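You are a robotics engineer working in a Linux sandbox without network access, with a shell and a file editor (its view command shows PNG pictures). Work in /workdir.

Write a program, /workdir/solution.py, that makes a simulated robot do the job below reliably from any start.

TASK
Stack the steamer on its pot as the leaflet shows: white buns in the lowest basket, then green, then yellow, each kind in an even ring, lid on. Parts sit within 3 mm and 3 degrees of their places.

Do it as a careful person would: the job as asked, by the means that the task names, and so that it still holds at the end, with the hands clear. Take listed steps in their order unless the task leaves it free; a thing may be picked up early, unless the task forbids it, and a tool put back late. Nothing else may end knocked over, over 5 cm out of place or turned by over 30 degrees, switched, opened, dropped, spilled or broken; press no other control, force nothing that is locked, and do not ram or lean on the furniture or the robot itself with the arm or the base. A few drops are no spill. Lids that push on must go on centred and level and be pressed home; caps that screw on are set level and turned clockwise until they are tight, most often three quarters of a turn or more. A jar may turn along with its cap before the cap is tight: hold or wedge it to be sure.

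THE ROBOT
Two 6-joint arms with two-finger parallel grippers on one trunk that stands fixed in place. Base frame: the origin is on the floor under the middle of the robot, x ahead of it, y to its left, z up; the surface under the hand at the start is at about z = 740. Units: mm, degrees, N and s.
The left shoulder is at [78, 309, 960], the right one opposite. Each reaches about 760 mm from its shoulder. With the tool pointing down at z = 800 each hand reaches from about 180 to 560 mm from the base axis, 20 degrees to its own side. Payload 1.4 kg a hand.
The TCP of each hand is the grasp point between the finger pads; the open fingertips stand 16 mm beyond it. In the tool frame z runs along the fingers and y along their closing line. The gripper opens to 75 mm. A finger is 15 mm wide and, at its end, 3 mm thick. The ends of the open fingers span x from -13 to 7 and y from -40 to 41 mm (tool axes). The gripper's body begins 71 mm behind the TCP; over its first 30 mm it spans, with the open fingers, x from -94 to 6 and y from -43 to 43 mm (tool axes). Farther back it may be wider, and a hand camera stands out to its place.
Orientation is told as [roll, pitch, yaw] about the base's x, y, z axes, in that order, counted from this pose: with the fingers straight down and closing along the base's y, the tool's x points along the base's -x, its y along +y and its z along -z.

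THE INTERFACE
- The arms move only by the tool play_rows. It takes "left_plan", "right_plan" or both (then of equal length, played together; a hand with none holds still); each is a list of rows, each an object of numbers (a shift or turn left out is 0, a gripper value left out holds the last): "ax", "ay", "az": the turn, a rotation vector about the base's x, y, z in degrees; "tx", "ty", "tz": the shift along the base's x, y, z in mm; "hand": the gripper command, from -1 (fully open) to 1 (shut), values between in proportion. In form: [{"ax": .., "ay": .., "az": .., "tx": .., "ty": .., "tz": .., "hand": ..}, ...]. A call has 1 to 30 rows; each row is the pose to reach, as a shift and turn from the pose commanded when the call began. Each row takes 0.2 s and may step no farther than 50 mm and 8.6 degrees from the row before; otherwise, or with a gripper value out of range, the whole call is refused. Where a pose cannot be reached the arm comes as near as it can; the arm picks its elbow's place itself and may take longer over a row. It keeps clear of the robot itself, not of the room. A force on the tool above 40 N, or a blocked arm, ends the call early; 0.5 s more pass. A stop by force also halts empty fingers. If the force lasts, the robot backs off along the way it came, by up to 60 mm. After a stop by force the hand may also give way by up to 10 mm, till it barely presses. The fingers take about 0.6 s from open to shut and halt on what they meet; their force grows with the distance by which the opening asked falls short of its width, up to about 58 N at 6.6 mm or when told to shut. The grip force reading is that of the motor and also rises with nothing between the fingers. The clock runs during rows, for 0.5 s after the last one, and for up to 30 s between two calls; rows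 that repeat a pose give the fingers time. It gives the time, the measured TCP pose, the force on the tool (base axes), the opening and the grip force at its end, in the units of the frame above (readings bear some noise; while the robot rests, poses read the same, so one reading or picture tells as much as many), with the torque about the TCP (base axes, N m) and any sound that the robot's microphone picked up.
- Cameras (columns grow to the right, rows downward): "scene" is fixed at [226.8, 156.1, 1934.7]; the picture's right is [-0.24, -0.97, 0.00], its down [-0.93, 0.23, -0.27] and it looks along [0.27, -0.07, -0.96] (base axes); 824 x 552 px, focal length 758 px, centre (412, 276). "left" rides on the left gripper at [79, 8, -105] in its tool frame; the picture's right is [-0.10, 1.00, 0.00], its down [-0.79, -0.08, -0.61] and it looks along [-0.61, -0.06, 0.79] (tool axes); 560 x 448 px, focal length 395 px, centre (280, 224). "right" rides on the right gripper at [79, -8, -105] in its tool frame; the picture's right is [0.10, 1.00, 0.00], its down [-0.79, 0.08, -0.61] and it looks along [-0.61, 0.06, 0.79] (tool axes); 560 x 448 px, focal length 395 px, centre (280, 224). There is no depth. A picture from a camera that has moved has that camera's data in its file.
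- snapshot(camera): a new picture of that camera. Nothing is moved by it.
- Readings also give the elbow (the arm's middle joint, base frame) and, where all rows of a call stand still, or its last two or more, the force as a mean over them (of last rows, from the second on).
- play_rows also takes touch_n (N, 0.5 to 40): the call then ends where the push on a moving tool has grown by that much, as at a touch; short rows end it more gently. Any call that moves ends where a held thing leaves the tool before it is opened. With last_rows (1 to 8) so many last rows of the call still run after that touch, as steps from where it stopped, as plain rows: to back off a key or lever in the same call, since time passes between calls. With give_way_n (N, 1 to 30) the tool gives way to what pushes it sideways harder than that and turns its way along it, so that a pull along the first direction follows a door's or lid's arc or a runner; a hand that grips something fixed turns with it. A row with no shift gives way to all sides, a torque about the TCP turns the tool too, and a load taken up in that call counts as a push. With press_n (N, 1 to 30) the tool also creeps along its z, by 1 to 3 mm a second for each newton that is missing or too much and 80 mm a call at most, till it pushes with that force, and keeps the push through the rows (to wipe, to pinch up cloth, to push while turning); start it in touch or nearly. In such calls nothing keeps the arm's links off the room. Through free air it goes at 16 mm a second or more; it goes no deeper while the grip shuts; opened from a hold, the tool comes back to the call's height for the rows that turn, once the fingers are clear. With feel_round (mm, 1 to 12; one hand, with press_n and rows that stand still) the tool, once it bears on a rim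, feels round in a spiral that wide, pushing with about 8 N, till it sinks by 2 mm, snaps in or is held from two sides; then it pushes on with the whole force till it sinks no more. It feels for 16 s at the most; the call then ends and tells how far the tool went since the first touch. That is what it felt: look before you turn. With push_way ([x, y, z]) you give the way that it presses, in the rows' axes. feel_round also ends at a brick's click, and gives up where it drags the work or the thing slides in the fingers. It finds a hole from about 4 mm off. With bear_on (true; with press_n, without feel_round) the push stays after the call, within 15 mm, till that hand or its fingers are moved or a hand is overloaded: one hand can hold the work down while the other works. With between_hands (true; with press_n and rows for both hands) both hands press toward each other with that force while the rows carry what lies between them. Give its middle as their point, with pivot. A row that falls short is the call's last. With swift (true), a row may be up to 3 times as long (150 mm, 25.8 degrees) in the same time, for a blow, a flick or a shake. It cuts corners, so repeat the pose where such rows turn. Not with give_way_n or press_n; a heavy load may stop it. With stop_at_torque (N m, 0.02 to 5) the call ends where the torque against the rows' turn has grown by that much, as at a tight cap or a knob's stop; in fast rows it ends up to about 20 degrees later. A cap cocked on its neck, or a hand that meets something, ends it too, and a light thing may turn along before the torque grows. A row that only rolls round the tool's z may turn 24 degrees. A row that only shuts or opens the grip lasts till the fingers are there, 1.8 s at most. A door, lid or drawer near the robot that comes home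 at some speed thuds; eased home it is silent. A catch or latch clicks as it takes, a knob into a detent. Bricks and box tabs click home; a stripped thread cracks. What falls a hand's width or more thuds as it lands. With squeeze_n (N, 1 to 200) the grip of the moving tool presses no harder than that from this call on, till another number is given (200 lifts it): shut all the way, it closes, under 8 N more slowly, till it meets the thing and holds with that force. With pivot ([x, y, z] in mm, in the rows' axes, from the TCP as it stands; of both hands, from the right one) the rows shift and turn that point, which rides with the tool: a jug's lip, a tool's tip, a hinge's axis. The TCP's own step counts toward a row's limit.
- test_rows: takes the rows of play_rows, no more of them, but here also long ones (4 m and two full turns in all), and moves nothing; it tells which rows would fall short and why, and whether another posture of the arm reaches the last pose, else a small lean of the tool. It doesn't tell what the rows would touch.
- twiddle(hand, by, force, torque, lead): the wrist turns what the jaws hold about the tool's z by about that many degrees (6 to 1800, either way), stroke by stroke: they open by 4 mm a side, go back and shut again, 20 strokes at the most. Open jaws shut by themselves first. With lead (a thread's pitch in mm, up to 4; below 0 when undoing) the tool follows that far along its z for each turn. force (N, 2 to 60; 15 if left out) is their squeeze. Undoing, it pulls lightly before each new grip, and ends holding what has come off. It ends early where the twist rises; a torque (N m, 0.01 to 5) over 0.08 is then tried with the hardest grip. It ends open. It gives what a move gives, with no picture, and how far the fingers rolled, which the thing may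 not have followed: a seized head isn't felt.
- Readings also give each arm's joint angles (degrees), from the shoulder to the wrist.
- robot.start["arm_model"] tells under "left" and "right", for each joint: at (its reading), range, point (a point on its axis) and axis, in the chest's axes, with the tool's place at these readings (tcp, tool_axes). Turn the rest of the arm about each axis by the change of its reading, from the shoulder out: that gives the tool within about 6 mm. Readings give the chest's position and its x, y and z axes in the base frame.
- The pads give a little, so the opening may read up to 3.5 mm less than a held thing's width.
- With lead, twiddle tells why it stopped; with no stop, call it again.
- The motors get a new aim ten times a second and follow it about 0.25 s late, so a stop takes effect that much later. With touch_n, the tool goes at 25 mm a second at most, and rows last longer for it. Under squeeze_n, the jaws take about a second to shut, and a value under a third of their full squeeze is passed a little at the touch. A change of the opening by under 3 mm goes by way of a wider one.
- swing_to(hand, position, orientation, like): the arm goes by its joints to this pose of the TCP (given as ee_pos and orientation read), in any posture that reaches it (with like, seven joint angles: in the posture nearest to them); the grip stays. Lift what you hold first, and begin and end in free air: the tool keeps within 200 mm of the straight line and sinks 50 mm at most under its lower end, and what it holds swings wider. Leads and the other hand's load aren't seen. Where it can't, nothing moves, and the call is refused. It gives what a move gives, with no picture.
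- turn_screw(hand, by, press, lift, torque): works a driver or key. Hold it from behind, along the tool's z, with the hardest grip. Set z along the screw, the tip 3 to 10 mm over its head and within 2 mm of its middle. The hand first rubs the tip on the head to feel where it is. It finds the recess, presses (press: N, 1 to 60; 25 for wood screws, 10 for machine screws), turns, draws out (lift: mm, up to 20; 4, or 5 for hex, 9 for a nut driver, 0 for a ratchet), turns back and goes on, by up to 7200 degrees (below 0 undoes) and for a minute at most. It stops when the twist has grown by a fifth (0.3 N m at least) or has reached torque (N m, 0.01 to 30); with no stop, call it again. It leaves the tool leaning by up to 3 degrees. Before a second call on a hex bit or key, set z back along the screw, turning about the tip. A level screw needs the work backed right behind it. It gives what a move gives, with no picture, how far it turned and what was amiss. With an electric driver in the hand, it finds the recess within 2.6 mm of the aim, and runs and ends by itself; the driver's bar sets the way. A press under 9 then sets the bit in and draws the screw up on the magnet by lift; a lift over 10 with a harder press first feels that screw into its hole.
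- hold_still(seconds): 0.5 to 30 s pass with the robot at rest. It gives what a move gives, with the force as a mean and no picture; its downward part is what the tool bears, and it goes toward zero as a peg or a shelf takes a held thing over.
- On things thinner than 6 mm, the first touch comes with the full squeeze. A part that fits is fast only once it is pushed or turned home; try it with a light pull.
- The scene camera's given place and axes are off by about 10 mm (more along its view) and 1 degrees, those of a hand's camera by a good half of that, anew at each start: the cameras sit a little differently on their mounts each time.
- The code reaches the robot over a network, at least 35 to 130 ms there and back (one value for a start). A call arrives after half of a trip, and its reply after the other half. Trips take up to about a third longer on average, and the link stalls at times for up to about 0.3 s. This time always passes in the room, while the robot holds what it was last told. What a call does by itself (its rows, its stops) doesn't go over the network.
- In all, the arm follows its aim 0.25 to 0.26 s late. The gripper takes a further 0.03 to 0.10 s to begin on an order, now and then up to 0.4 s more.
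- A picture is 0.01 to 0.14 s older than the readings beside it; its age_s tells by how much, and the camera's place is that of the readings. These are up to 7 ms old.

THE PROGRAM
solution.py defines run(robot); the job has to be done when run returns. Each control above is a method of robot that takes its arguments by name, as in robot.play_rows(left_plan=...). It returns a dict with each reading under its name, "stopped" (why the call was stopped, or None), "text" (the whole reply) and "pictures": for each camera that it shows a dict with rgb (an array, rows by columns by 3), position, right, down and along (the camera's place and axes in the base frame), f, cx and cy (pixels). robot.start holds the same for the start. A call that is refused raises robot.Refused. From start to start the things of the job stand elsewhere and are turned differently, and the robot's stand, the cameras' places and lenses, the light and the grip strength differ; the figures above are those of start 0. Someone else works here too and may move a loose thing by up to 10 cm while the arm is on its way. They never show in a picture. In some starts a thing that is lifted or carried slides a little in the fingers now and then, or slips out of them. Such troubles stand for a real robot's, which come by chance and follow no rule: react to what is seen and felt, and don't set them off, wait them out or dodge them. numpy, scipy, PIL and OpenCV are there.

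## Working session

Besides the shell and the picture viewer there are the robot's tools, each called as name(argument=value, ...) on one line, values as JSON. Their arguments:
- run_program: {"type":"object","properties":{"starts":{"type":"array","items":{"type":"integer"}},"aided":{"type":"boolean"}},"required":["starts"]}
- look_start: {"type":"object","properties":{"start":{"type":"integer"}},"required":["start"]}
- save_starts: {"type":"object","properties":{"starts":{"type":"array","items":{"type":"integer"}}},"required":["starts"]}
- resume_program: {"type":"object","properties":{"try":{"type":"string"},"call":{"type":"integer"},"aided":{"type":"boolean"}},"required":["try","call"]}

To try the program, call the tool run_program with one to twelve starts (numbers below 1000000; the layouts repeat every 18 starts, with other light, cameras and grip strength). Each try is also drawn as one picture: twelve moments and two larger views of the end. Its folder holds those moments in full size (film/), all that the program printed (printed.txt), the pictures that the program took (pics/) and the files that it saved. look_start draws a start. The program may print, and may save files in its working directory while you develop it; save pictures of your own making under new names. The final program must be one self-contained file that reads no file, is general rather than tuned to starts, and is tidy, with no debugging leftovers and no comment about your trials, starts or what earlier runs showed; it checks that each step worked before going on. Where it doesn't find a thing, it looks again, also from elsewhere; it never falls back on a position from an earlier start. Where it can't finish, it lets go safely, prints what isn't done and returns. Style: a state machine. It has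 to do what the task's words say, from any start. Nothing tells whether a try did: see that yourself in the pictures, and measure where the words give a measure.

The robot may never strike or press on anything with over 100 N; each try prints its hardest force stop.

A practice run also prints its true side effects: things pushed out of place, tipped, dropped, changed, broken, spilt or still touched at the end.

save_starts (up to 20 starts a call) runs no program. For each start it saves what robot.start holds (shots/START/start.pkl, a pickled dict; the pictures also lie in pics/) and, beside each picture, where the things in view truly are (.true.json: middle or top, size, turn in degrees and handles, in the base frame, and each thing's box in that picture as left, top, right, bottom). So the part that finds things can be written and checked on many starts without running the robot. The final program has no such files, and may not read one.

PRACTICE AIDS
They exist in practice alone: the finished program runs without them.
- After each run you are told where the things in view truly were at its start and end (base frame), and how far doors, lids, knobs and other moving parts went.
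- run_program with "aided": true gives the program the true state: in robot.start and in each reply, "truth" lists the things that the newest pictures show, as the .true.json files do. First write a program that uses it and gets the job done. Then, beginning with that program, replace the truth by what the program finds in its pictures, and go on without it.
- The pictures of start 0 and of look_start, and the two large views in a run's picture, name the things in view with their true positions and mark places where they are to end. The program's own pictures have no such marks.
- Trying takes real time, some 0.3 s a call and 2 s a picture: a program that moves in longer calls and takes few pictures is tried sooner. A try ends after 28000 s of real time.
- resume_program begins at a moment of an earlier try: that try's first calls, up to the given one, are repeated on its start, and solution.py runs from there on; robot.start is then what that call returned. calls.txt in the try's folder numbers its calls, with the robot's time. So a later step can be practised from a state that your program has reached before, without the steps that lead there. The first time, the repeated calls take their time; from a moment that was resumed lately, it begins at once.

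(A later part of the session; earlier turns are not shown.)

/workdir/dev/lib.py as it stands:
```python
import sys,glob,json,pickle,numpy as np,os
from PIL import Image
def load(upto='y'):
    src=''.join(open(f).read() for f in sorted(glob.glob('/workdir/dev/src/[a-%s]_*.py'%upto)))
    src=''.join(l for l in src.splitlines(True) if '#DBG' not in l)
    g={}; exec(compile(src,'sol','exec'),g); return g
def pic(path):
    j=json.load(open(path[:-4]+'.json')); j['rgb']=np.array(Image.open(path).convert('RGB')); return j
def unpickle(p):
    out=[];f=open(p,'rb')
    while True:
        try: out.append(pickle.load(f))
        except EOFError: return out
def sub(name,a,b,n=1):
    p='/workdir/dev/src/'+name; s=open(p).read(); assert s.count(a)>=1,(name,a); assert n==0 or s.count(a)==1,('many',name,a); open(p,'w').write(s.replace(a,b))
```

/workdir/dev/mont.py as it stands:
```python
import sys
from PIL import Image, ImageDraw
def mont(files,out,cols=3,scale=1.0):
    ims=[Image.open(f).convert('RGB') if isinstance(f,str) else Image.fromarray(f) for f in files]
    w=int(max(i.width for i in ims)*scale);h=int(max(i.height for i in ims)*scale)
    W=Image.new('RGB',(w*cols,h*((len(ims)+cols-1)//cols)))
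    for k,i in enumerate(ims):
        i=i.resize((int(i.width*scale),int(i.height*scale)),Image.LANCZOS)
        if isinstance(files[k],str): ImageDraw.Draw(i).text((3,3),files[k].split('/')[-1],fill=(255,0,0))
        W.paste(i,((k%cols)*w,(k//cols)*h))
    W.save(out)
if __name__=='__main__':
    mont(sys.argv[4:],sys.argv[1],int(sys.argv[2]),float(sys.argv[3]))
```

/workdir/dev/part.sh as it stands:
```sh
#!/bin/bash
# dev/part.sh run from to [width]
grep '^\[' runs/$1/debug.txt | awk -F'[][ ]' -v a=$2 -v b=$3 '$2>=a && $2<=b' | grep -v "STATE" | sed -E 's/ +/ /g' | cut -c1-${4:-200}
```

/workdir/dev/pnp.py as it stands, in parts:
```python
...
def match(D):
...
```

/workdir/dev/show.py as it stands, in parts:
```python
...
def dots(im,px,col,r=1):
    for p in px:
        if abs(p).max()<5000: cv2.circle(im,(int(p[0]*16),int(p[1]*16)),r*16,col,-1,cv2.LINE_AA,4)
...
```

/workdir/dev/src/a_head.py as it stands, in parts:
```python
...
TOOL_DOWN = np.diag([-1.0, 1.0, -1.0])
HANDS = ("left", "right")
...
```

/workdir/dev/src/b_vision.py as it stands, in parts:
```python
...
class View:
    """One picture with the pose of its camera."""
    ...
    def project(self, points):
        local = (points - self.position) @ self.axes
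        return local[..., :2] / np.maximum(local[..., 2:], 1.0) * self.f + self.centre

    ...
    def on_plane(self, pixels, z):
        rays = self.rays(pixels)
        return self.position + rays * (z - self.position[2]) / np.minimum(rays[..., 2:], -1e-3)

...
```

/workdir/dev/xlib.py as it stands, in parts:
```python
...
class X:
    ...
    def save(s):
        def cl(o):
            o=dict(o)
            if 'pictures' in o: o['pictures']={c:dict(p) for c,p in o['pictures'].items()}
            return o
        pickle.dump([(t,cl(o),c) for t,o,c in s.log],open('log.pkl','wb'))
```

View /tmp/m.png

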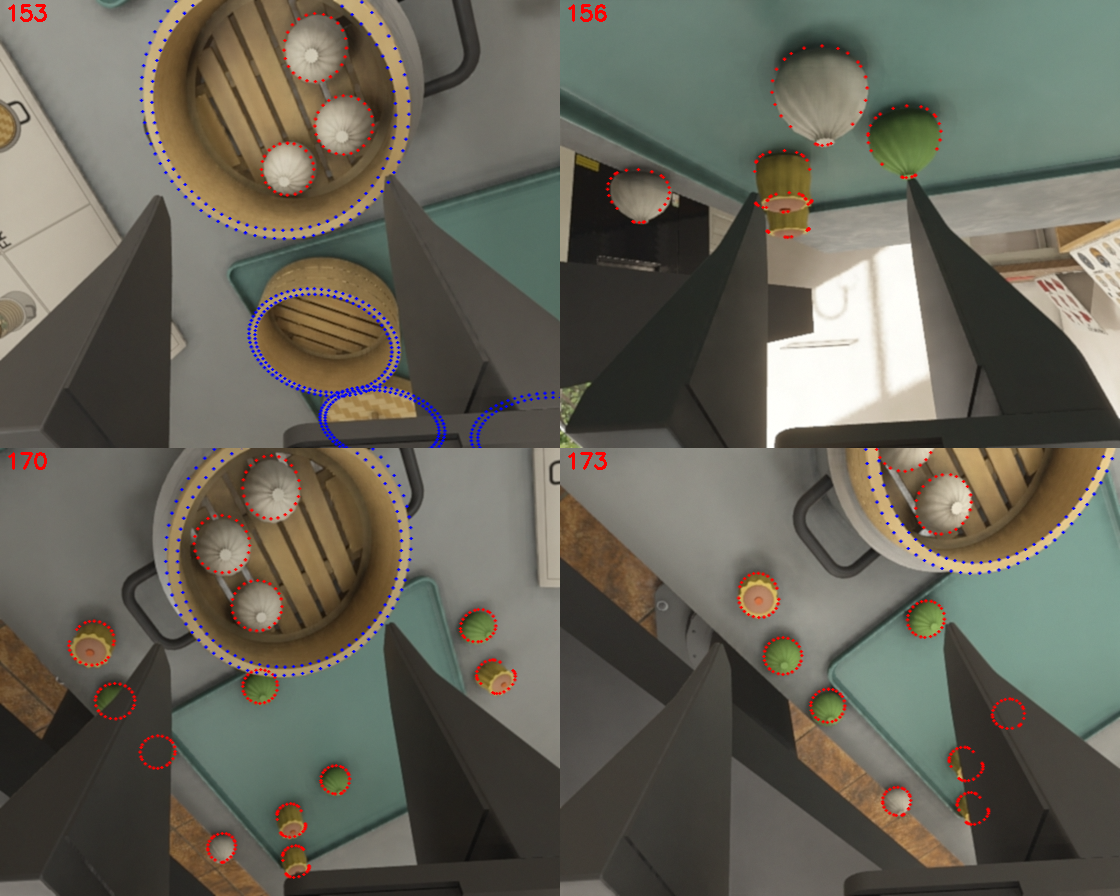

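```bash
cd /workdir; cat > dev/contacts.py <<'EOF'
import sys,re; sys.path.insert(0,'/workdir/dev')
from lib import *
G=load(); globals().update({k:v for k,v in G.items() if k[0]!='_'})
np.set_printoptions(precision=1,suppress=True,linewidth=200)
for r in sys.argv[2:]:
    C=unpickle(f'runs/{r}/calls.pkl'); L={}
    for l in open(f'runs/{r}/debug.txt'):
        m=re.match(r'\[(\d+) \d+ \d+\] (.*)',l)
        if m and 'STATE' in l: L[int(m[1])]=m[2][6:]
    st=''
    for c,(n,k,o) in enumerate(C):
        for h in HANDS:
            if h+'_plan' in k:
                F=np.array(o[h+'_wrist_force']);M=np.array(o[h+'_moment'])*1000
                if np.linalg.norm(M)>float(sys.argv[1]) or np.linalg.norm(F)>20:
                    R=Rotation.from_euler('xyz',o[h+'_orientation'],degrees=True).as_matrix()@TOOL_DOWN
                    z,y,x = Rotation.from_matrix(R @ TOOL_DOWN).as_euler('ZYX', degrees=True)
                    print(r,c,st,h,np.array(o[h+'_ee_pos']),'tool',np.array([z,-y,x]).round(),'F',F,'M',M,'at(tool)',(np.cross(F,M)/(F@F)@R).round(),'w',o[h+'_gripper_width'])
        st=L.get(c,st)
EOF
python3 dev/contacts.py 600 011_start11 011_start4 011_start6 012_start7 013_start19 013_start20 013_start26 | cut -c1-210; ls runs/013_start26/film
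```

```text
012_start7 328 release left [560.  147.8 957.8] tool [ 11.  17. -12.] F [ 1.5  0.  -2.7] M [-210. -900.  -20.] at(tool) [268. 122.  42.] w 40.0
012_start7 329 check_buns left [555.7 149.1 935.7] tool [ 11.  14. -11.] F [-4.8  0.8 -6.4] M [-190. -910.  -20.] at(tool) [ 66.  17. -93.] w 74.7
012_start7 334 recover left [ 517.9  159.2 1003.8] tool [ 11.  15. -11.] F [-2.8  1.1 -3.6] M [-120. -600.  -10.] at(tool) [  69.   17. -108.] w 74.7
012_start7 335 search left [ 517.9  159.2 1003.9] tool [ 11.  15. -11.] F [-2.5  0.2 -3.3] M [-140. -600.    0.] at(tool) [  82.   26. -121.] w 74.7
013_start26 158 take left [322.7   0.6 786. ] tool [-102.   42.    2.] F [-1.5  1.7 10.3] M [1270. -250.  220.] at(tool) [103.   4. -70.] w 49.8
013_start26 159 take left [323.8   0.9 782.5] tool [-101.   41.    2.] F [-5.5  0.1 18. ] M [2720. -700.  620.] at(tool) [ 108.   10. -107.] w 49.8
013_start26 160 take left [324.8   1.7 778.9] tool [-102.   40.    2.] F [-6.3 -2.2 29.7] M [ 4410. -1090.   980.] at(tool) [ 104.    7. -111.] w 49.8
013_start26 161 take left [323.6   2.6 773.9] tool [-101.   40.    1.] F [-9.7 -1.6 33. ] M [ 5000. -1690.  1400.] at(tool) [ 107.   19. -115.] w 49.8
013_start26 162 take left [324.2   3.1 772.9] tool [-101.   39.    1.] F [-9.4 -1.4 31.8] M [ 4730. -1580.  1240.] at(tool) [ 106.   19. -111.] w 29.2
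00_0s.png
01_41s.png
02_68s.png
03_104s.png
04_152s.png
05_225s.png
06_279s.png
07_393s.png
08_543s.png
09_707s.png
10_785s.png
11_905s.png
```

```bash
cd /workdir; python3 - <<'EOF'
from PIL import Image
import glob
fs=['runs/013_start26/film/03_104s.png','runs/013_start26/film/07_393s.png','runs/013_start26/film/11_905s.png','runs/013_start26/film/06_279s.png']
ims=[Image.open(f) for f in fs]; print(ims[0].size)
W,H=ims[0].size
out=Image.new('RGB',(1600,1200))
for k,im in enumerate(ims):
    c=im.crop((int(W*.3),int(H*.05),int(W*.75),int(H*.57))).resize((800,600),Image.LANCZOS); out.paste(c,(k%2*800,k//2*600))
out.save('/tmp/m.png')
EOF
```

```text
(640, 400)
```

View /tmp/m.png

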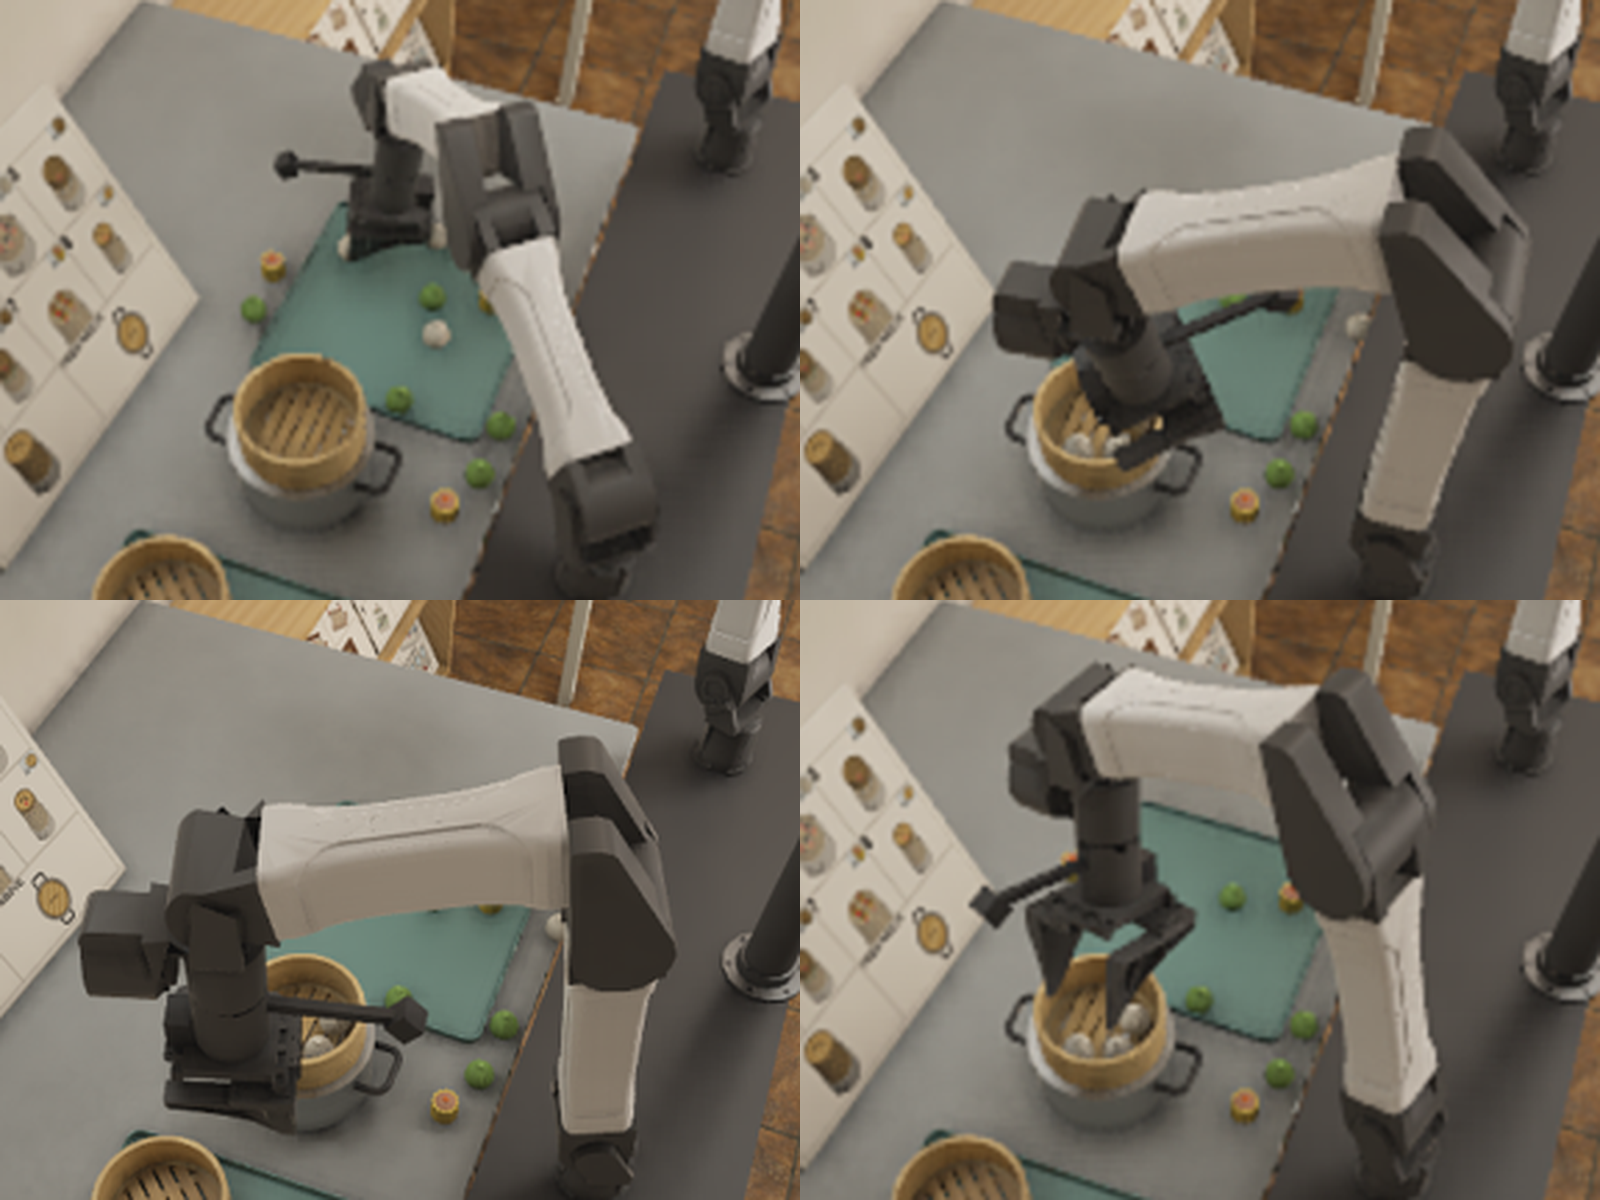

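```bash
cd /workdir; python3 - <<'EOF'
from PIL import Image
a=Image.open('start0/pics/000_scene.png').convert('RGB'); b=Image.open('runs/013_start26/film/11_905s.png').convert('RGB')
out=Image.new('RGB',(1648,1104+0)); out.paste(Image.open('shots/8/pics/000_scene.png').convert('RGB').resize((1648,1104),Image.LANCZOS),(0,0)); out.save('/tmp/m.png')
EOF
cat shots/8/pics/000_scene.json; grep -h "gripped" runs/01[23]*/debug.txt | awk '{for(i=1;i<=NF;i++) if($i=="w") printf "%s ", $(i+1)}'
```

```text
{"position": [-61.6, 226.4, 1792.7], "right": [0.0978, -0.9952, 0.0], "down": [-0.9295, -0.0913, -0.3574], "along": [0.3557, 0.0349, -0.934], "f": 608.6, "cx": 412.0, "cy": 276.0, "age_s": 0.027}4.4 5.1 31.9 30.7 32.2 32.4 32.5 32.4 4.2 32.1 31.9 31.9 31.8 32.5 32.4 31.9 32.5 31.6 6.3 29.8 30.4 30.1 29.9 7.6 7.9 7.4 4.4 32.0 32.2 32.1 31.8 6.1 32.6 32.4 31.8 32.2 31.8 31.8 31.8 32.0 32.3 32.4 5.9 31.9 32.2 32.3 31.7 29.2 
```

View /tmp/m.png

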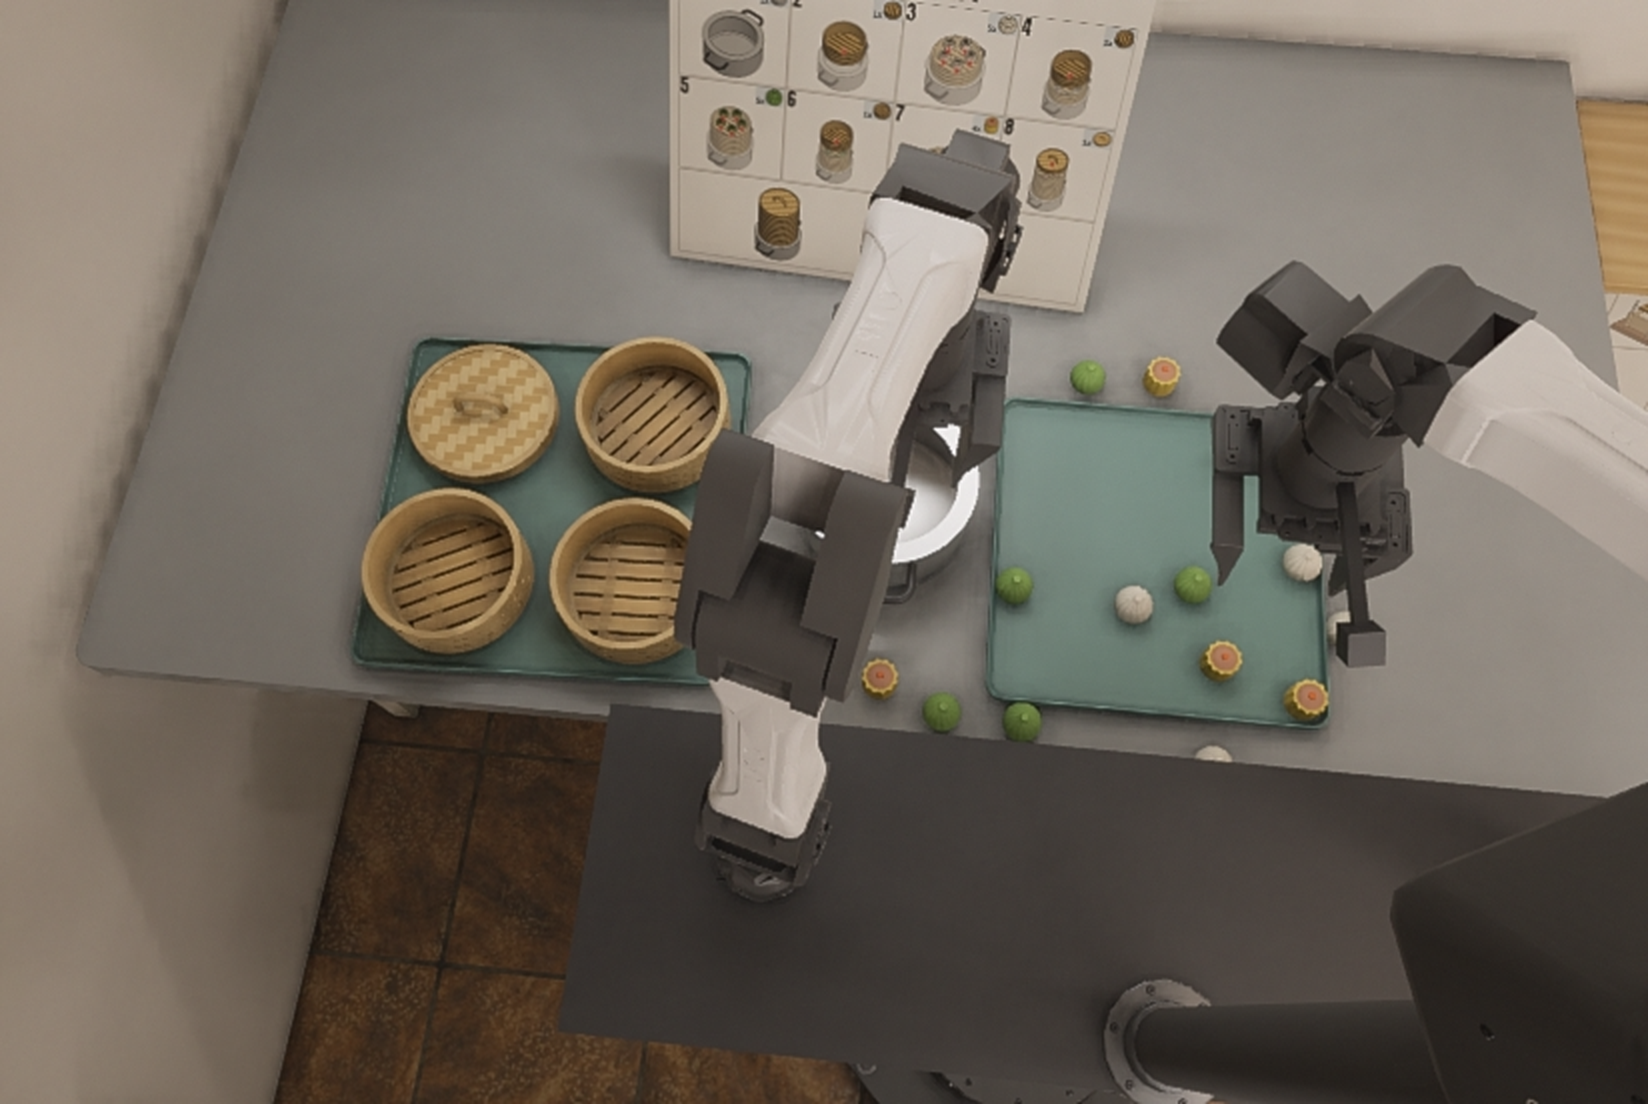

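```bash
cd /workdir; python3 - <<'EOF'
import sys; sys.path.insert(0,'dev')
from show import *
np.set_printoptions(precision=1,suppress=True,linewidth=200)
v=View(pic('shots/8/pics/000_scene.png'))
for z in (860,880,893,910):
    print(z,[v.on_plane(np.array(p)/2-.5,z) for p in ((610,705),(560,1030),(1605,796),(768,865))])
ims=[]
for s in (0,3,5,10):
    v=View(pic(f'shots/{s}/pics/000_scene.png')); im=v.rgb.astype(np.uint8).copy(); print(v.position)
    for z,col in ((860,(255,0,0)),(893,(0,0,255))):
        c=[View(pic('shots/8/pics/000_scene.png')).on_plane(np.array(p)/2-.5,z) for p in ((610,705),(560,1030),(1605,796))]
        dots(im,v.project(np.vstack([np.linspace(c[0],c[1],15),np.linspace(c[0],c[2],30)])),col)
    ims.append(im)
mont(ims,'/tmp/m.png',2,1.0)
EOF
```

```text
860 [array([149.6, 415.5, 860. ]), array([-88.1, 413. , 860. ]), array([ 153.7, -350.5,  860. ]), array([ 40.4, 278.4, 860. ])]
880 [array([145.1, 411.4, 880. ]), array([-87.5, 409. , 880. ]), array([ 149.1, -338.1,  880. ]), array([ 38.2, 277.3, 880. ])]
893 [array([142.1, 408.8, 893. ]), array([-87.2, 406.4, 893. ]), array([ 146.1, -330.1,  893. ]), array([ 36.8, 276.6, 893. ])]
910 [array([138.3, 405.3, 910. ]), array([-86.7, 403. , 910. ]), array([ 142.1, -319.5,  910. ]), array([ 34.9, 275.6, 910. ])]
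[ 226.8  156.1 1934.7]
[ 189.8  394.8 1795.7]
[  34.1 -686.1 1446.9]
[  34.1  208.3 2170.5]
```

View /tmp/m.png

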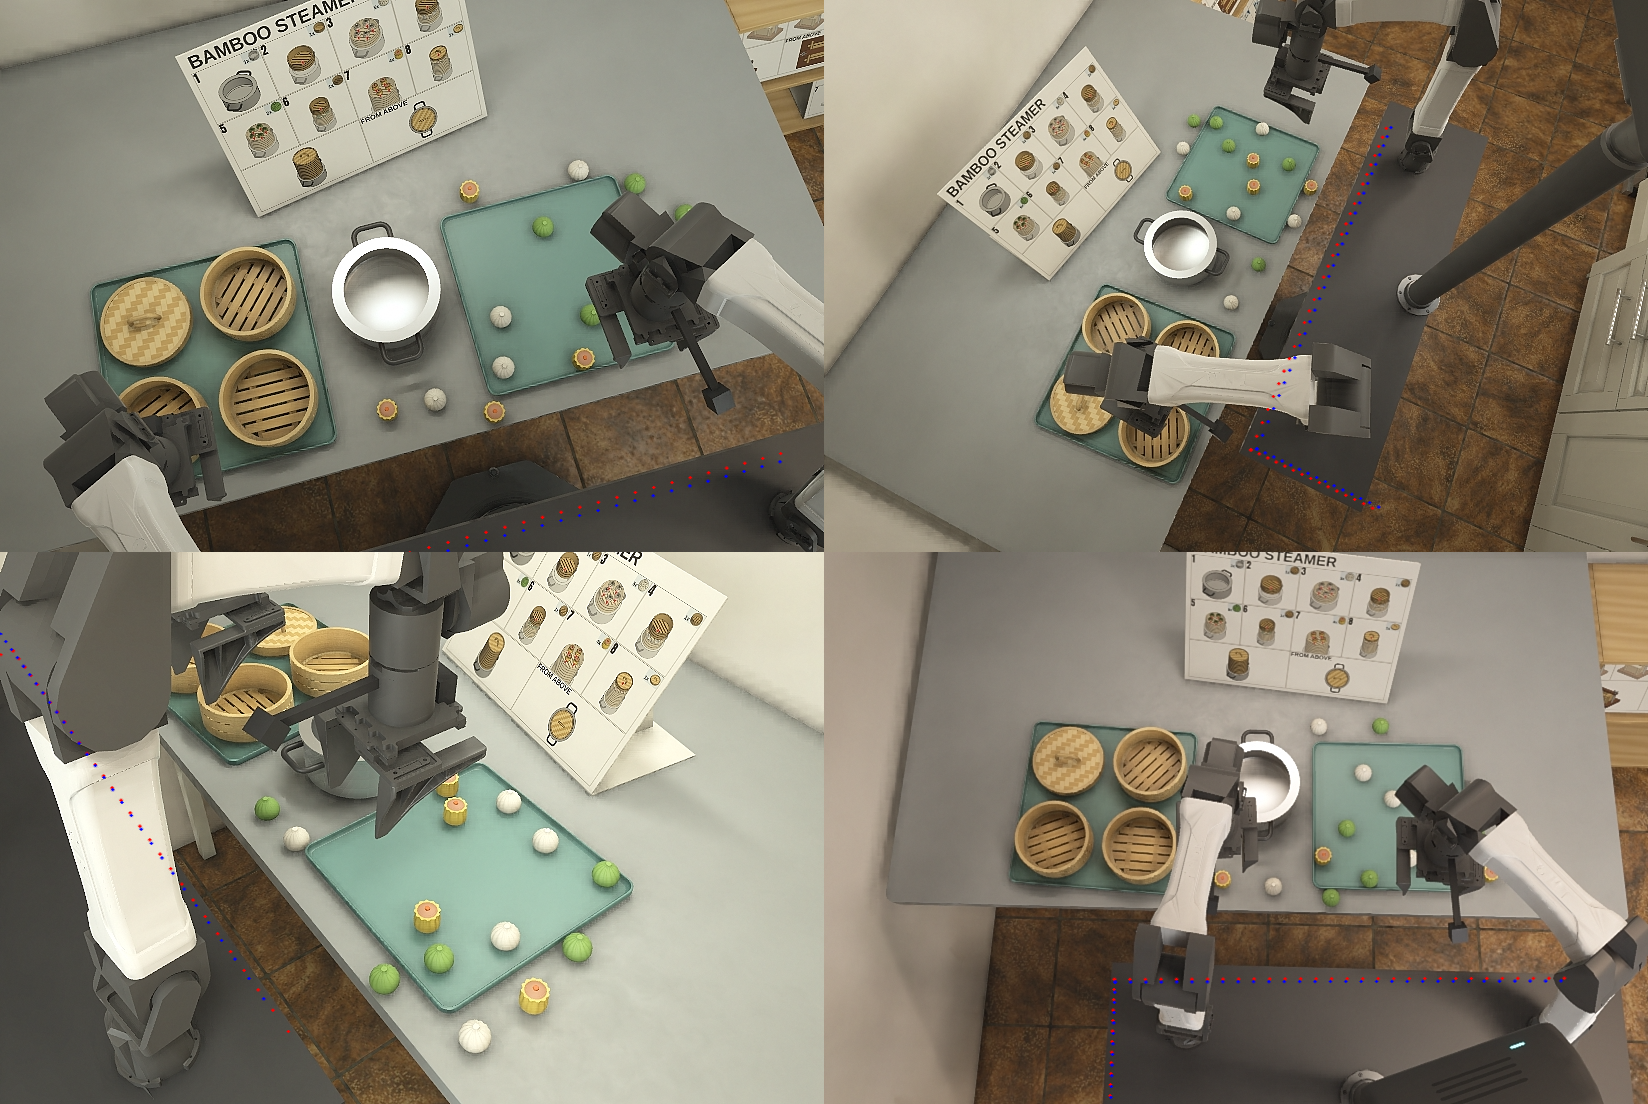

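```bash
cd /workdir; dev/part.sh 013_start20 82 303 260 | grep -vE "slide|before grip" | cut -c1-250
```

```text
[82 132 37] look left [458. 218. 944.] (-80 -8 12) jump [-0.3 0.5 -0.1] [-0.1 0. 0. ] bggggww
[82 132 37] truth ('b', [473.0, 234.0, 862.0, -92.0], [2.7, -3.1, -0.6], -0.9) ('w', [444.0, 258.0, 832.0, -132.0], [2.3, -2.4, -0.4])
[82 132 37] CHECK white [[0.4, 1.0, 0.3]]
[82 132 38] CHOSEN left white [597.1 36.1 753.3] tool (-12 40 -7) goal [443.7 209.8 831.4] None
[85 140 39] look left [593. 39. 808.] (-12 40 -7) jump [ 0.3 -0. 0.1] [-0. -0.1 0.1] ww
[94 149 39] gripped [591.4 38.2 761.2] (-12 40 -7) w 32.4 13.0 F [0.3, -1.3, -0.3] lag [-0.3 1. 0.3] ('held', [597.0, 35.8, 753.4])
[95 150 39] set-down yaw 282.0 clear 1.4 tool (-90 40 -7)
[97 155 39] hold white [0.5 0. 9.8] fit [ 0.7 -0.6 9.7] 0.45 0.68
[97 155 40] look left [445. 215. 894.] (-91 40 -6) jump [ 0.7 0.3 -0.4] [ 0. -0.2 -0. ] bwg
[97 155 40] truth ('b', [473.0, 234.0, 862.0, -92.0], [2.6, -3.1, -0.5], -0.9)
[101 160 41] set down [444.7 215.5 840.3] (-90 40 -7) w 32.4 12.9 F [-1.7, -0.1, 0.0] lag [-0.2 -1.3 -0.4] [-0.2 -0.2 0. ] ('held', [443.5, 209.6, 832.5])
[102 160 41] released [445. 215.8 840.3] (-90 40 -7) w 39.9 0.1 F [-6.7, -2.2, -0.6] lag [-0.5 -1.6 -0.4] ('held', [443.8, 209.9, 832.5])
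[107 167 42] look left [480. 234. 949.] (-110 -1 0) jump [0.4 1.4 0.5] [-0.1 0.1 0.1] byyygggwww
[107 167 42] truth ('b', [473.0, 233.0, 862.0, -92.0], [3.1, -1.5, -0.5], -0.9) ('w', [443.0, 257.0, 832.0, -132.0], [3.2, -1.6, -0.3]) ('w', [440.0, 210.0, 832.0, -31.0], [2.3, -2.0, -0.5])
[107 167 42] CHECK white [[-0.2, 0.1, 0.2], [-1.9, -2.5, -0.0]]
[107 167 43] CHOSEN left white [442.3 208. 831.5] tool (42 5 7) goal [444.2 210.5 831.5] None
[110 177 44] look left [442. 204. 898.] (42 5 7) jump [-0.3 -1.8 -0.4] [-0.3 0. -0.1] bbww
[110 177 44] truth ('b', [473.0, 233.0, 862.0, -92.0], [3.1, -1.6, -0.5], -0.8) ('w', [440.0, 210.0, 832.0, -31.0], [2.4, -1.7, 0.1]) ('w', [443.0, 257.0, 832.0, -132.0], [3.2, -1.6, 0.1])
[118 185 44] gripped [442.4 206.8 842.3] (42 5 7) w 31.8 8.8 F [-0.8, -0.1, 0.0] lag [1.1 0.3 2.5] ('held', [442.3, 208.4, 832.1])
[119 187 44] set-down yaw 288.0 clear 6.3 tool (48 5 7)
[121 188 44] hold white [-0.1 0. 10.3] fit [1.1 0.9 8.1] 0.69 0.64
[121 188 45] look left [444. 209. 895.] (47 5 7) jump [ 0. -0.3 0.2] [ 0. -0.1 -0.1] bbl
[121 188 45] truth ('b', [473.0, 233.0, 862.0, -92.0], [3.1, -1.6, -0.5], -0.8)
[125 193 45] set down [444.9 208.4 841.9] (48 5 7) w 31.8 9.1 F [2.1, -0.6, 2.3] lag [-1.3 -1.3 -2.3] [-0.1 0.1 -0.4] ('held', [444.1, 210.5, 832.1])
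[126 193 45] released [444.3 208.3 841.1] (48 5 7) w 39.6 0.0 F [-0.9, 0.1, -0.1] lag [-0.7 -1.2 -1.6] ('held', [443.5, 210.4, 831.3])
[131 199 46] look left [460. 257. 942.] (50 -8 -11) jump [-0.5 -0.3 -0.4] [-0. 0.1 -0.1] bbww
[131 199 46] truth ('b', [473.0, 233.0, 862.0, -92.0], [3.2, -1.7, -0.5], -0.8) ('w', [443.0, 257.0, 832.0, -132.0], [3.3, -1.5, 0.1]) ('w', [441.0, 213.0, 832.0, -26.0], [2.8, -2.3, -0.4])
[131 199 46] CHECK white [[-0.1, 0.4, 0.7], [-0.5, 0.4, 0.2]]
[131 199 47] CHOSEN left white [ 437.5 -288.2 753.1] tool (-72 53 7) goal [489.8 266.9 831.5] None
[134 209 48] look left [ 434. -282. 802.] (-72 53 7) jump [-1.3 -0.4 -0.1] [-0. 0.1 -0.1] w
[139 216 48] gripped [ 434.5 -281.1 759.2] (-72 53 7) w 32.2 12.8 F [-2.3, 2.7, 1.7] lag [ 0.3 1.5 -2.8] ('held', [438.1, -288.1, 753.0])
[140 217 48] set-down yaw 111.0 clear 5.5 tool (39 53 7)
[142 222 48] hold white [ 0.3 0. 10. ] fit [0.2 2.7 9.4] 0.39 0.7
[142 222 48] look left [485. 258. 893.] (39 53 6) jump [ 0. -1.6 -0.2] [-0.2 -0. -0.2] b
[142 222 48] truth ('b', [473.0, 233.0, 862.0, -92.0], [3.2, -1.7, -0.5], -0.8)
[154 232 49] set down [484.3 261.2 838.6] (39 53 7) w 32.2 13.1 F [1.7, -0.8, 0.6] lag [-3.3 1.3 -2.2] [-0.2 0.1 -0.1] ('held', [489.6, 267.0, 832.4])
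[155 233 49] released [482.6 262.1 837.5] (38 53 8) w 40.3 0.1 F [-0.3, -0.7, -0.1] lag [-1.5 0.4 -1.1] ('held', [487.8, 268.0, 831.3])
[160 240 50] look left [449. 245. 945.] (80 -8 -12) jump [-0.3 -0.7 -0.1] [-0. 0. -0.2] bbwww
[160 240 50] truth ('b', [473.0, 233.0, 862.0, -92.0], [3.3, -2.1, -0.6], -0.9) ('w', [443.0, 257.0, 832.0, -132.0], [3.4, -1.9, 0.2]) ('w', [486.0, 271.0, 832.0, 160.0], [3.4, -2.1, -0.4]) ('w', [441.0, 213.0, 832.0, -26.0], [2.9, -2.9, -0.2])
[160 240 50] CHECK white [[-0.1, 0.4, 0.7], [-0.5, 2.4, 0.2], [-0.5, 0.2, 0.4]]
[160 240 51] CHOSEN left white [489.4 268.9 831.6] tool (54 40 7) goal [489.9 266.5 831.4] None
[163 248 51] look left [488. 263. 897.] (55 40 6) jump [-0.1 -0.2 -0.2] [-0. 0. -0.] bw
[163 248 51] truth ('b', [473.0, 233.0, 862.0, -92.0], [3.3, -2.1, -0.6], -0.9) ('w', [486.0, 271.0, 832.0, 160.0], [3.5, -2.1, -0.2])
[167 253 51] gripped [486.5 261.9 838.9] (54 40 7) w 31.8 12.7 F [4.2, -0.6, -0.4] lag [-1.1 0.4 -1.1] ('held', [489.8, 268.7, 831.7])
[168 255 51] set-down yaw 102.0 clear 7.0 tool (45 40 7)
[170 256 52] hold white [-1.1 0. 10.3] fit [-0.6 0.8 9.7] 0.49 0.66
[170 256 52] look left [484. 261. 889.] (45 40 8) jump [-0. 0.1 -0.3] [0. 0. 0.] b
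[170 256 52] truth ('b', [473.0, 233.0, 862.0, -92.0], [3.3, -2.1, -0.6], -0.9)
[182 266 52] set down [484.5 260.3 839.4] (44 40 8) w 31.8 12.7 F [1.2, 0.0, 0.2] lag [2.3 0. 3.1] [-1. 0. -0.2] ('held', [488.9, 266.5, 832.2])
[183 267 52] released [484.6 260.5 839.5] (45 40 8) w 39.4 0.0 F [-0.2, 0.2, -0.9] lag [ 2.2 -0.2 3. ] ('held', [489.0, 266.7, 832.3])
[188 274 53] look left [457. 255. 945.] (60 -8 -12) jump [ 0.2 -0.1 0.1] [-0. -0. -0.1] bbwww
[188 274 53] truth ('b', [473.0, 233.0, 862.0, -92.0], [3.5, -2.0, -0.7], -0.9) ('w', [484.0, 269.0, 832.0, 152.0], [3.9, -2.9, -0.5]) ('w', [443.0, 257.0, 832.0, -132.0], [3.7, -2.2, 0.2]) ('w', [441.0, 213.0, 832.0, -26.0], [3.2, -2.4, 0.1])
[188 274 53] CHECK white [[-2.1, -0.5, 0.2], [-0.0, 0.1, 0.8], [-0.4, 0.7, 0.8]]
[188 274 54] CHOSEN left white [254.2 -26.9 753.1] tool (0 40 0) goal [486.5 194. 831.3] None
[189 277 55] route score -18.22931069915421
[189 277 55] TROUBLE no clear way for the arm 
[190 279 56] CHOSEN left white [254.2 -26.9 753.1] tool (-168 -10 0) goal [486.5 194. 831.3] None
[191 281 57] route score -6.936171265118787
[193 290 57] CUT left None t: 289.9
[193 290 57] TROUBLE the arm was stopped on its way 
[194 291 58] CHOSEN left white [254.2 -26.9 753.1] tool (6 5 -7) goal [486.5 194. 831.3] None
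[197 298 58] look left [252. -23. 803.] (5 5 -7) jump [-0.7 0.3 -0.1] [0.1 0.1 0. ] wgyg
[202 304 58] gripped [254. -26.2 762. ] (6 5 -7) w 31.8 10.6 F [0.0, -0.6, -0.3] lag [ 0.6 -4.2 0.7] ('held', [254.5, -27.2, 753.3])
[203 306 59] set-down yaw 75.0 clear 3.8 tool (81 5 -7)
[205 310 59] hold white [0.4 0. 8.7] fit [ 1.6 -0.8 8.8] 0.61 0.66
[205 310 59] look left [483. 196. 896.] (80 5 -8) jump [ 0.2 -1.1 0.2] [-0.1 -0. -0.1] bb
[205 310 59] truth ('b', [473.0, 233.0, 862.0, -92.0], [3.5, -2.0, -0.7], -0.8)
[208 313 59] set down [485. 194.9 841.5] (81 5 -7) w 31.8 10.4 F [1.5, 0.1, 1.6] lag [ 0.7 -4.3 -3.4] [ 0.2 -0.1 0.5] ('held', [486.7, 193.9, 832.8])
[209 314 59] released [484.6 195.3 840.1] (81 5 -7) w 39.5 0.1 F [-1.0, 1.2, 0.5] lag [ 1.1 -4.6 -2. ] ('held', [486.3, 194.2, 831.4])
[214 320 60] look left [447. 247. 941.] (89 -8 -12) jump [ 0. -0.3 0.1] [ 0. -0. -0.] bbwwww
[214 320 60] truth ('b', [473.0, 233.0, 862.0, -92.0], [3.4, -2.5, -0.8], -0.9) ('w', [484.0, 269.0, 832.0, 152.0], [3.5, -3.4, -0.4]) ('w', [443.0, 257.0, 832.0, -132.0], [3.6, -2.4, 0.2]) ('w', [441.0, 213.0, 832.0, -26.0], [3.0, -3.3, 0.2]) ('w', 
[214 320 60] CHECK white [[-2.5, -0.4, 0.4], [-0.1, 0.3, 1.0], [-0.4, 0.3, 1.0], [1.2, 3.4, 0.6]]
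[214 320 62] CHOSEN left white [487.5 265.6 831.6] tool (48 40 -0) goal [490. 266.1 831.2] None
[217 328 62] look left [481. 265. 893.] (48 40 -0) jump [-0.1 -0.1 -0.1] [-0. 0. -0.] bw
[217 328 62] truth ('b', [473.0, 233.0, 862.0, -92.0], [3.4, -2.5, -0.8], -0.9) ('w', [484.0, 269.0, 832.0, 152.0], [3.7, -3.5, -0.2])
[224 335 62] gripped [484. 259.9 836.7] (48 40 -1) w 31.8 10.4 F [-0.2, -0.2, 0.1] lag [ 2. -4.2 -0.2] ('held', [488.5, 264.8, 831.8])
[225 336 62] set-down yaw 105.0 clear 4.8 tool (51 40 -1)
[227 338 62] hold white [-1.9 0. 8.1] fit [-1. -0. 6.8] 0.51 0.59
[227 338 63] look left [482. 263. 888.] (50 39 -1) jump [ 0. -0.4 -0.3] [-0.1 -0. -0. ] b
[227 338 63] truth ('b', [473.0, 233.0, 862.0, -92.0], [3.3, -2.5, -0.8], -0.9)
[232 342 63] set down [486.3 261.5 836.7] (51 40 -1) w 31.8 10.1 F [1.1, -0.7, 1.3] lag [ 0. -5.4 -1.1] [ 0.3 0.2 -0.5] ('held', [490.3, 266.3, 831.7])
[233 343 63] released [486.3 261. 836.6] (51 40 -1) w 40.2 0.1 F [0.5, 0.4, 0.6] lag [ 0. -4.9 -1. ] ('held', [490.3, 265.8, 831.6])
[238 350 64] look left [451. 254. 943.] (69 -8 -12) jump [-0.1 -0.6 0.1] [-0. -0. -0.1] bbwwww
[238 350 64] truth ('b', [473.0, 233.0, 862.0, -92.0], [3.3, -2.7, -0.9], -0.9) ('w', [487.0, 271.0, 832.0, 154.0], [3.7, -3.2, -0.7]) ('w', [443.0, 257.0, 832.0, -132.0], [3.6, -2.8, 0.2]) ('w', [441.0, 213.0, 832.0, -26.0], [2.9, -3.3, 0.4]) ('w', 
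[238 350 64] CHECK white [[0.7, 1.9, 0.2], [-0.0, 0.0, 1.0], [-0.5, 0.4, 1.3], [1.2, 3.5, 1.0]]
[238 350 66] CHOSEN left white [487.6 196.8 832.1] tool (-48 40 0) goal [486.4 193.3 831.1] None
[241 360 67] look left [483. 209. 895.] (-49 40 1) jump [1.2 1.9 0.2] [ 0.3 -0.2 0.2] bww
[241 360 67] truth ('b', [473.0, 233.0, 862.0, -92.0], [3.3, -2.7, -0.8], -0.9) ('w', [441.0, 213.0, 832.0, -26.0], [2.9, -3.2, 0.3]) ('w', [484.0, 200.0, 832.0, 2.0], [3.1, -3.4, 0.2])
[250 369 67] gripped [481.8 202.5 837.5] (-48 40 0) w 32.0 10.5 F [2.1, -0.5, -0.9] lag [ 1.1 -5.9 3. ] ('held', [487.1, 196.6, 832.2])
[251 370 67] set-down yaw 69.0 clear 5.4 tool (-54 40 0)
[253 372 67] hold white [-2.7 0. 9.2] fit [-2.1 0.1 9.1] 0.48 0.59
[253 372 68] look left [478. 201. 888.] (-55 39 0) jump [-0.4 0.2 -0.5] [ 0. 0.1 -0. ] bg
[253 372 68] truth ('b', [473.0, 233.0, 862.0, -92.0], [3.3, -2.7, -0.8], -0.9)
[264 381 68] set down [481.6 199.8 837.3] (-54 40 0) w 32.0 10.4 F [3.8, -0.5, -2.2] lag [ 1.6 -4.4 3.5] [-0. 0.1 -0.3] ('held', [486.3, 193.4, 831.9])
[265 382 68] released [480.8 199.4 836.6] (-54 40 -0) w 40.0 0.2 F [0.0, -0.2, -0.6] lag [ 2.5 -4. 4.1] ('held', [485.4, 193.0, 831.3])
[270 389 68] look left [453. 228. 945.] (-100 -8 12) jump [0.1 1.2 0.5] [ 0. -0.1 0.1] bgyywgggwwww
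[270 389 68] truth ('b', [473.0, 233.0, 862.0, -92.0], [3.3, -2.6, -0.8], -1.0) ('w', [441.0, 213.0, 832.0, -26.0], [2.6, -3.1, 0.2]) ('w', [483.0, 196.0, 832.0, -4.0], [3.1, -3.7, -0.7]) ('w', [443.0, 257.0, 832.0, -132.0], [3.8, -2.0, 0.2]) ('w', [
[270 389 68] CHECK white [[-0.8, 0.6, 1.0], [-0.3, -1.1, 0.1], [0.1, 0.8, 1.0], [1.0, 2.2, 0.3]]
[270 389 75] TROUBLE the next part is not found or cannot be gripped 
[274 399 77] look left [451. 230. 960.] (-101 -8 11) jump [-0. -1.1 -0.1] [-0.1 0. -0.2] byggyggwwwww
[274 399 77] truth ('b', [473.0, 233.0, 862.0, -92.0], [3.4, -2.6, -0.9], -1.0) ('w', [441.0, 213.0, 832.0, -26.0], [2.6, -2.9, 0.1]) ('w', [483.0, 196.0, 832.0, -4.0], [3.0, -3.6, -0.6]) ('w', [443.0, 257.0, 832.0, -132.0], [3.8, -1.8, 0.2]) ('w', [
[274 399 83] TROUBLE the next part is not found or cannot be gripped 
[278 410 85] look left [450. 232. 964.] (-101 -8 12) jump [ 0.1 0. -0. ] [ 0. -0. -0.] bygygggwwwww
[278 410 85] truth ('b', [473.0, 233.0, 862.0, -92.0], [3.4, -2.6, -0.9], -1.0) ('w', [441.0, 213.0, 832.0, -26.0], [2.6, -2.9, 0.1]) ('w', [483.0, 196.0, 832.0, -4.0], [3.0, -3.5, -0.6]) ('w', [443.0, 257.0, 832.0, -132.0], [3.9, -1.7, 0.2]) ('w', [
[278 410 86] CHOSEN left white [490.9 268.4 831.9] tool (54 40 7) goal [490.1 265.9 831.1] None
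[281 422 87] look left [488. 265. 894.] (54 40 6) jump [-0.2 -1. -0.7] [-0.2 0.1 -0.1] bw
[281 422 87] truth ('b', [473.0, 233.0, 862.0, -92.0], [3.4, -2.6, -0.9], -1.0) ('w', [487.0, 271.0, 832.0, 154.0], [3.9, -2.6, -0.0])
[286 431 87] gripped [488.1 261.5 839.6] (54 40 7) w 32.3 12.2 F [2.1, -0.3, 1.1] lag [ 1.4 -4. 0.5] ('held', [491.3, 268.1, 831.9])
[287 432 87] set-down yaw 96.0 clear 7.0 tool (45 40 7)
[289 434 87] hold white [-0.7 0. 10.6] fit [1.3 0.5 9.2] 0.71 0.64
[289 434 88] look left [484. 263. 888.] (44 40 7) jump [-0. -0.1 -0.1] [-0. 0. -0.] b
[289 434 88] truth ('b', [473.0, 233.0, 862.0, -92.0], [3.4, -2.6, -0.9], -1.0)
[296 440 88] set down [487.4 261.3 839.8] (45 40 7) w 32.3 12.2 F [1.9, 0.1, 0.7] lag [-0.3 -5. 1. ] [ 0.1 0.6 -0.2] ('held', [490.1, 266.5, 831.9])
[297 441 88] released [487.3 261.3 839.7] (45 40 7) w 40.1 0.0 F [1.7, -0.3, -0.4] lag [-0.2 -5. 1.1] ('held', [490.0, 266.5, 831.8])
[302 448 89] look left [455. 257. 943.] (59 -8 -12) jump [ 0.1 -0.3 -0. ] [-0. -0. -0.1] bbwwww
[302 448 89] truth ('b', [473.0, 233.0, 862.0, -92.0], [3.4, -2.8, -1.0], -1.0) ('w', [485.0, 272.0, 832.0, 146.0], [4.7, -3.8, -0.8]) ('w', [443.0, 257.0, 832.0, -132.0], [3.7, -2.8, 0.2]) ('w', [441.0, 213.0, 832.0, -26.0], [2.8, -3.0, 0.2]) ('w', 
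[302 448 89] CHECK white [[-0.5, 2.5, 0.2], [-0.1, 0.2, 1.2], [-0.6, 0.7, 1.2], [0.4, -0.7, 0.9]]
[302 448 96] TROUBLE the next part is not found or cannot be gripped 
```

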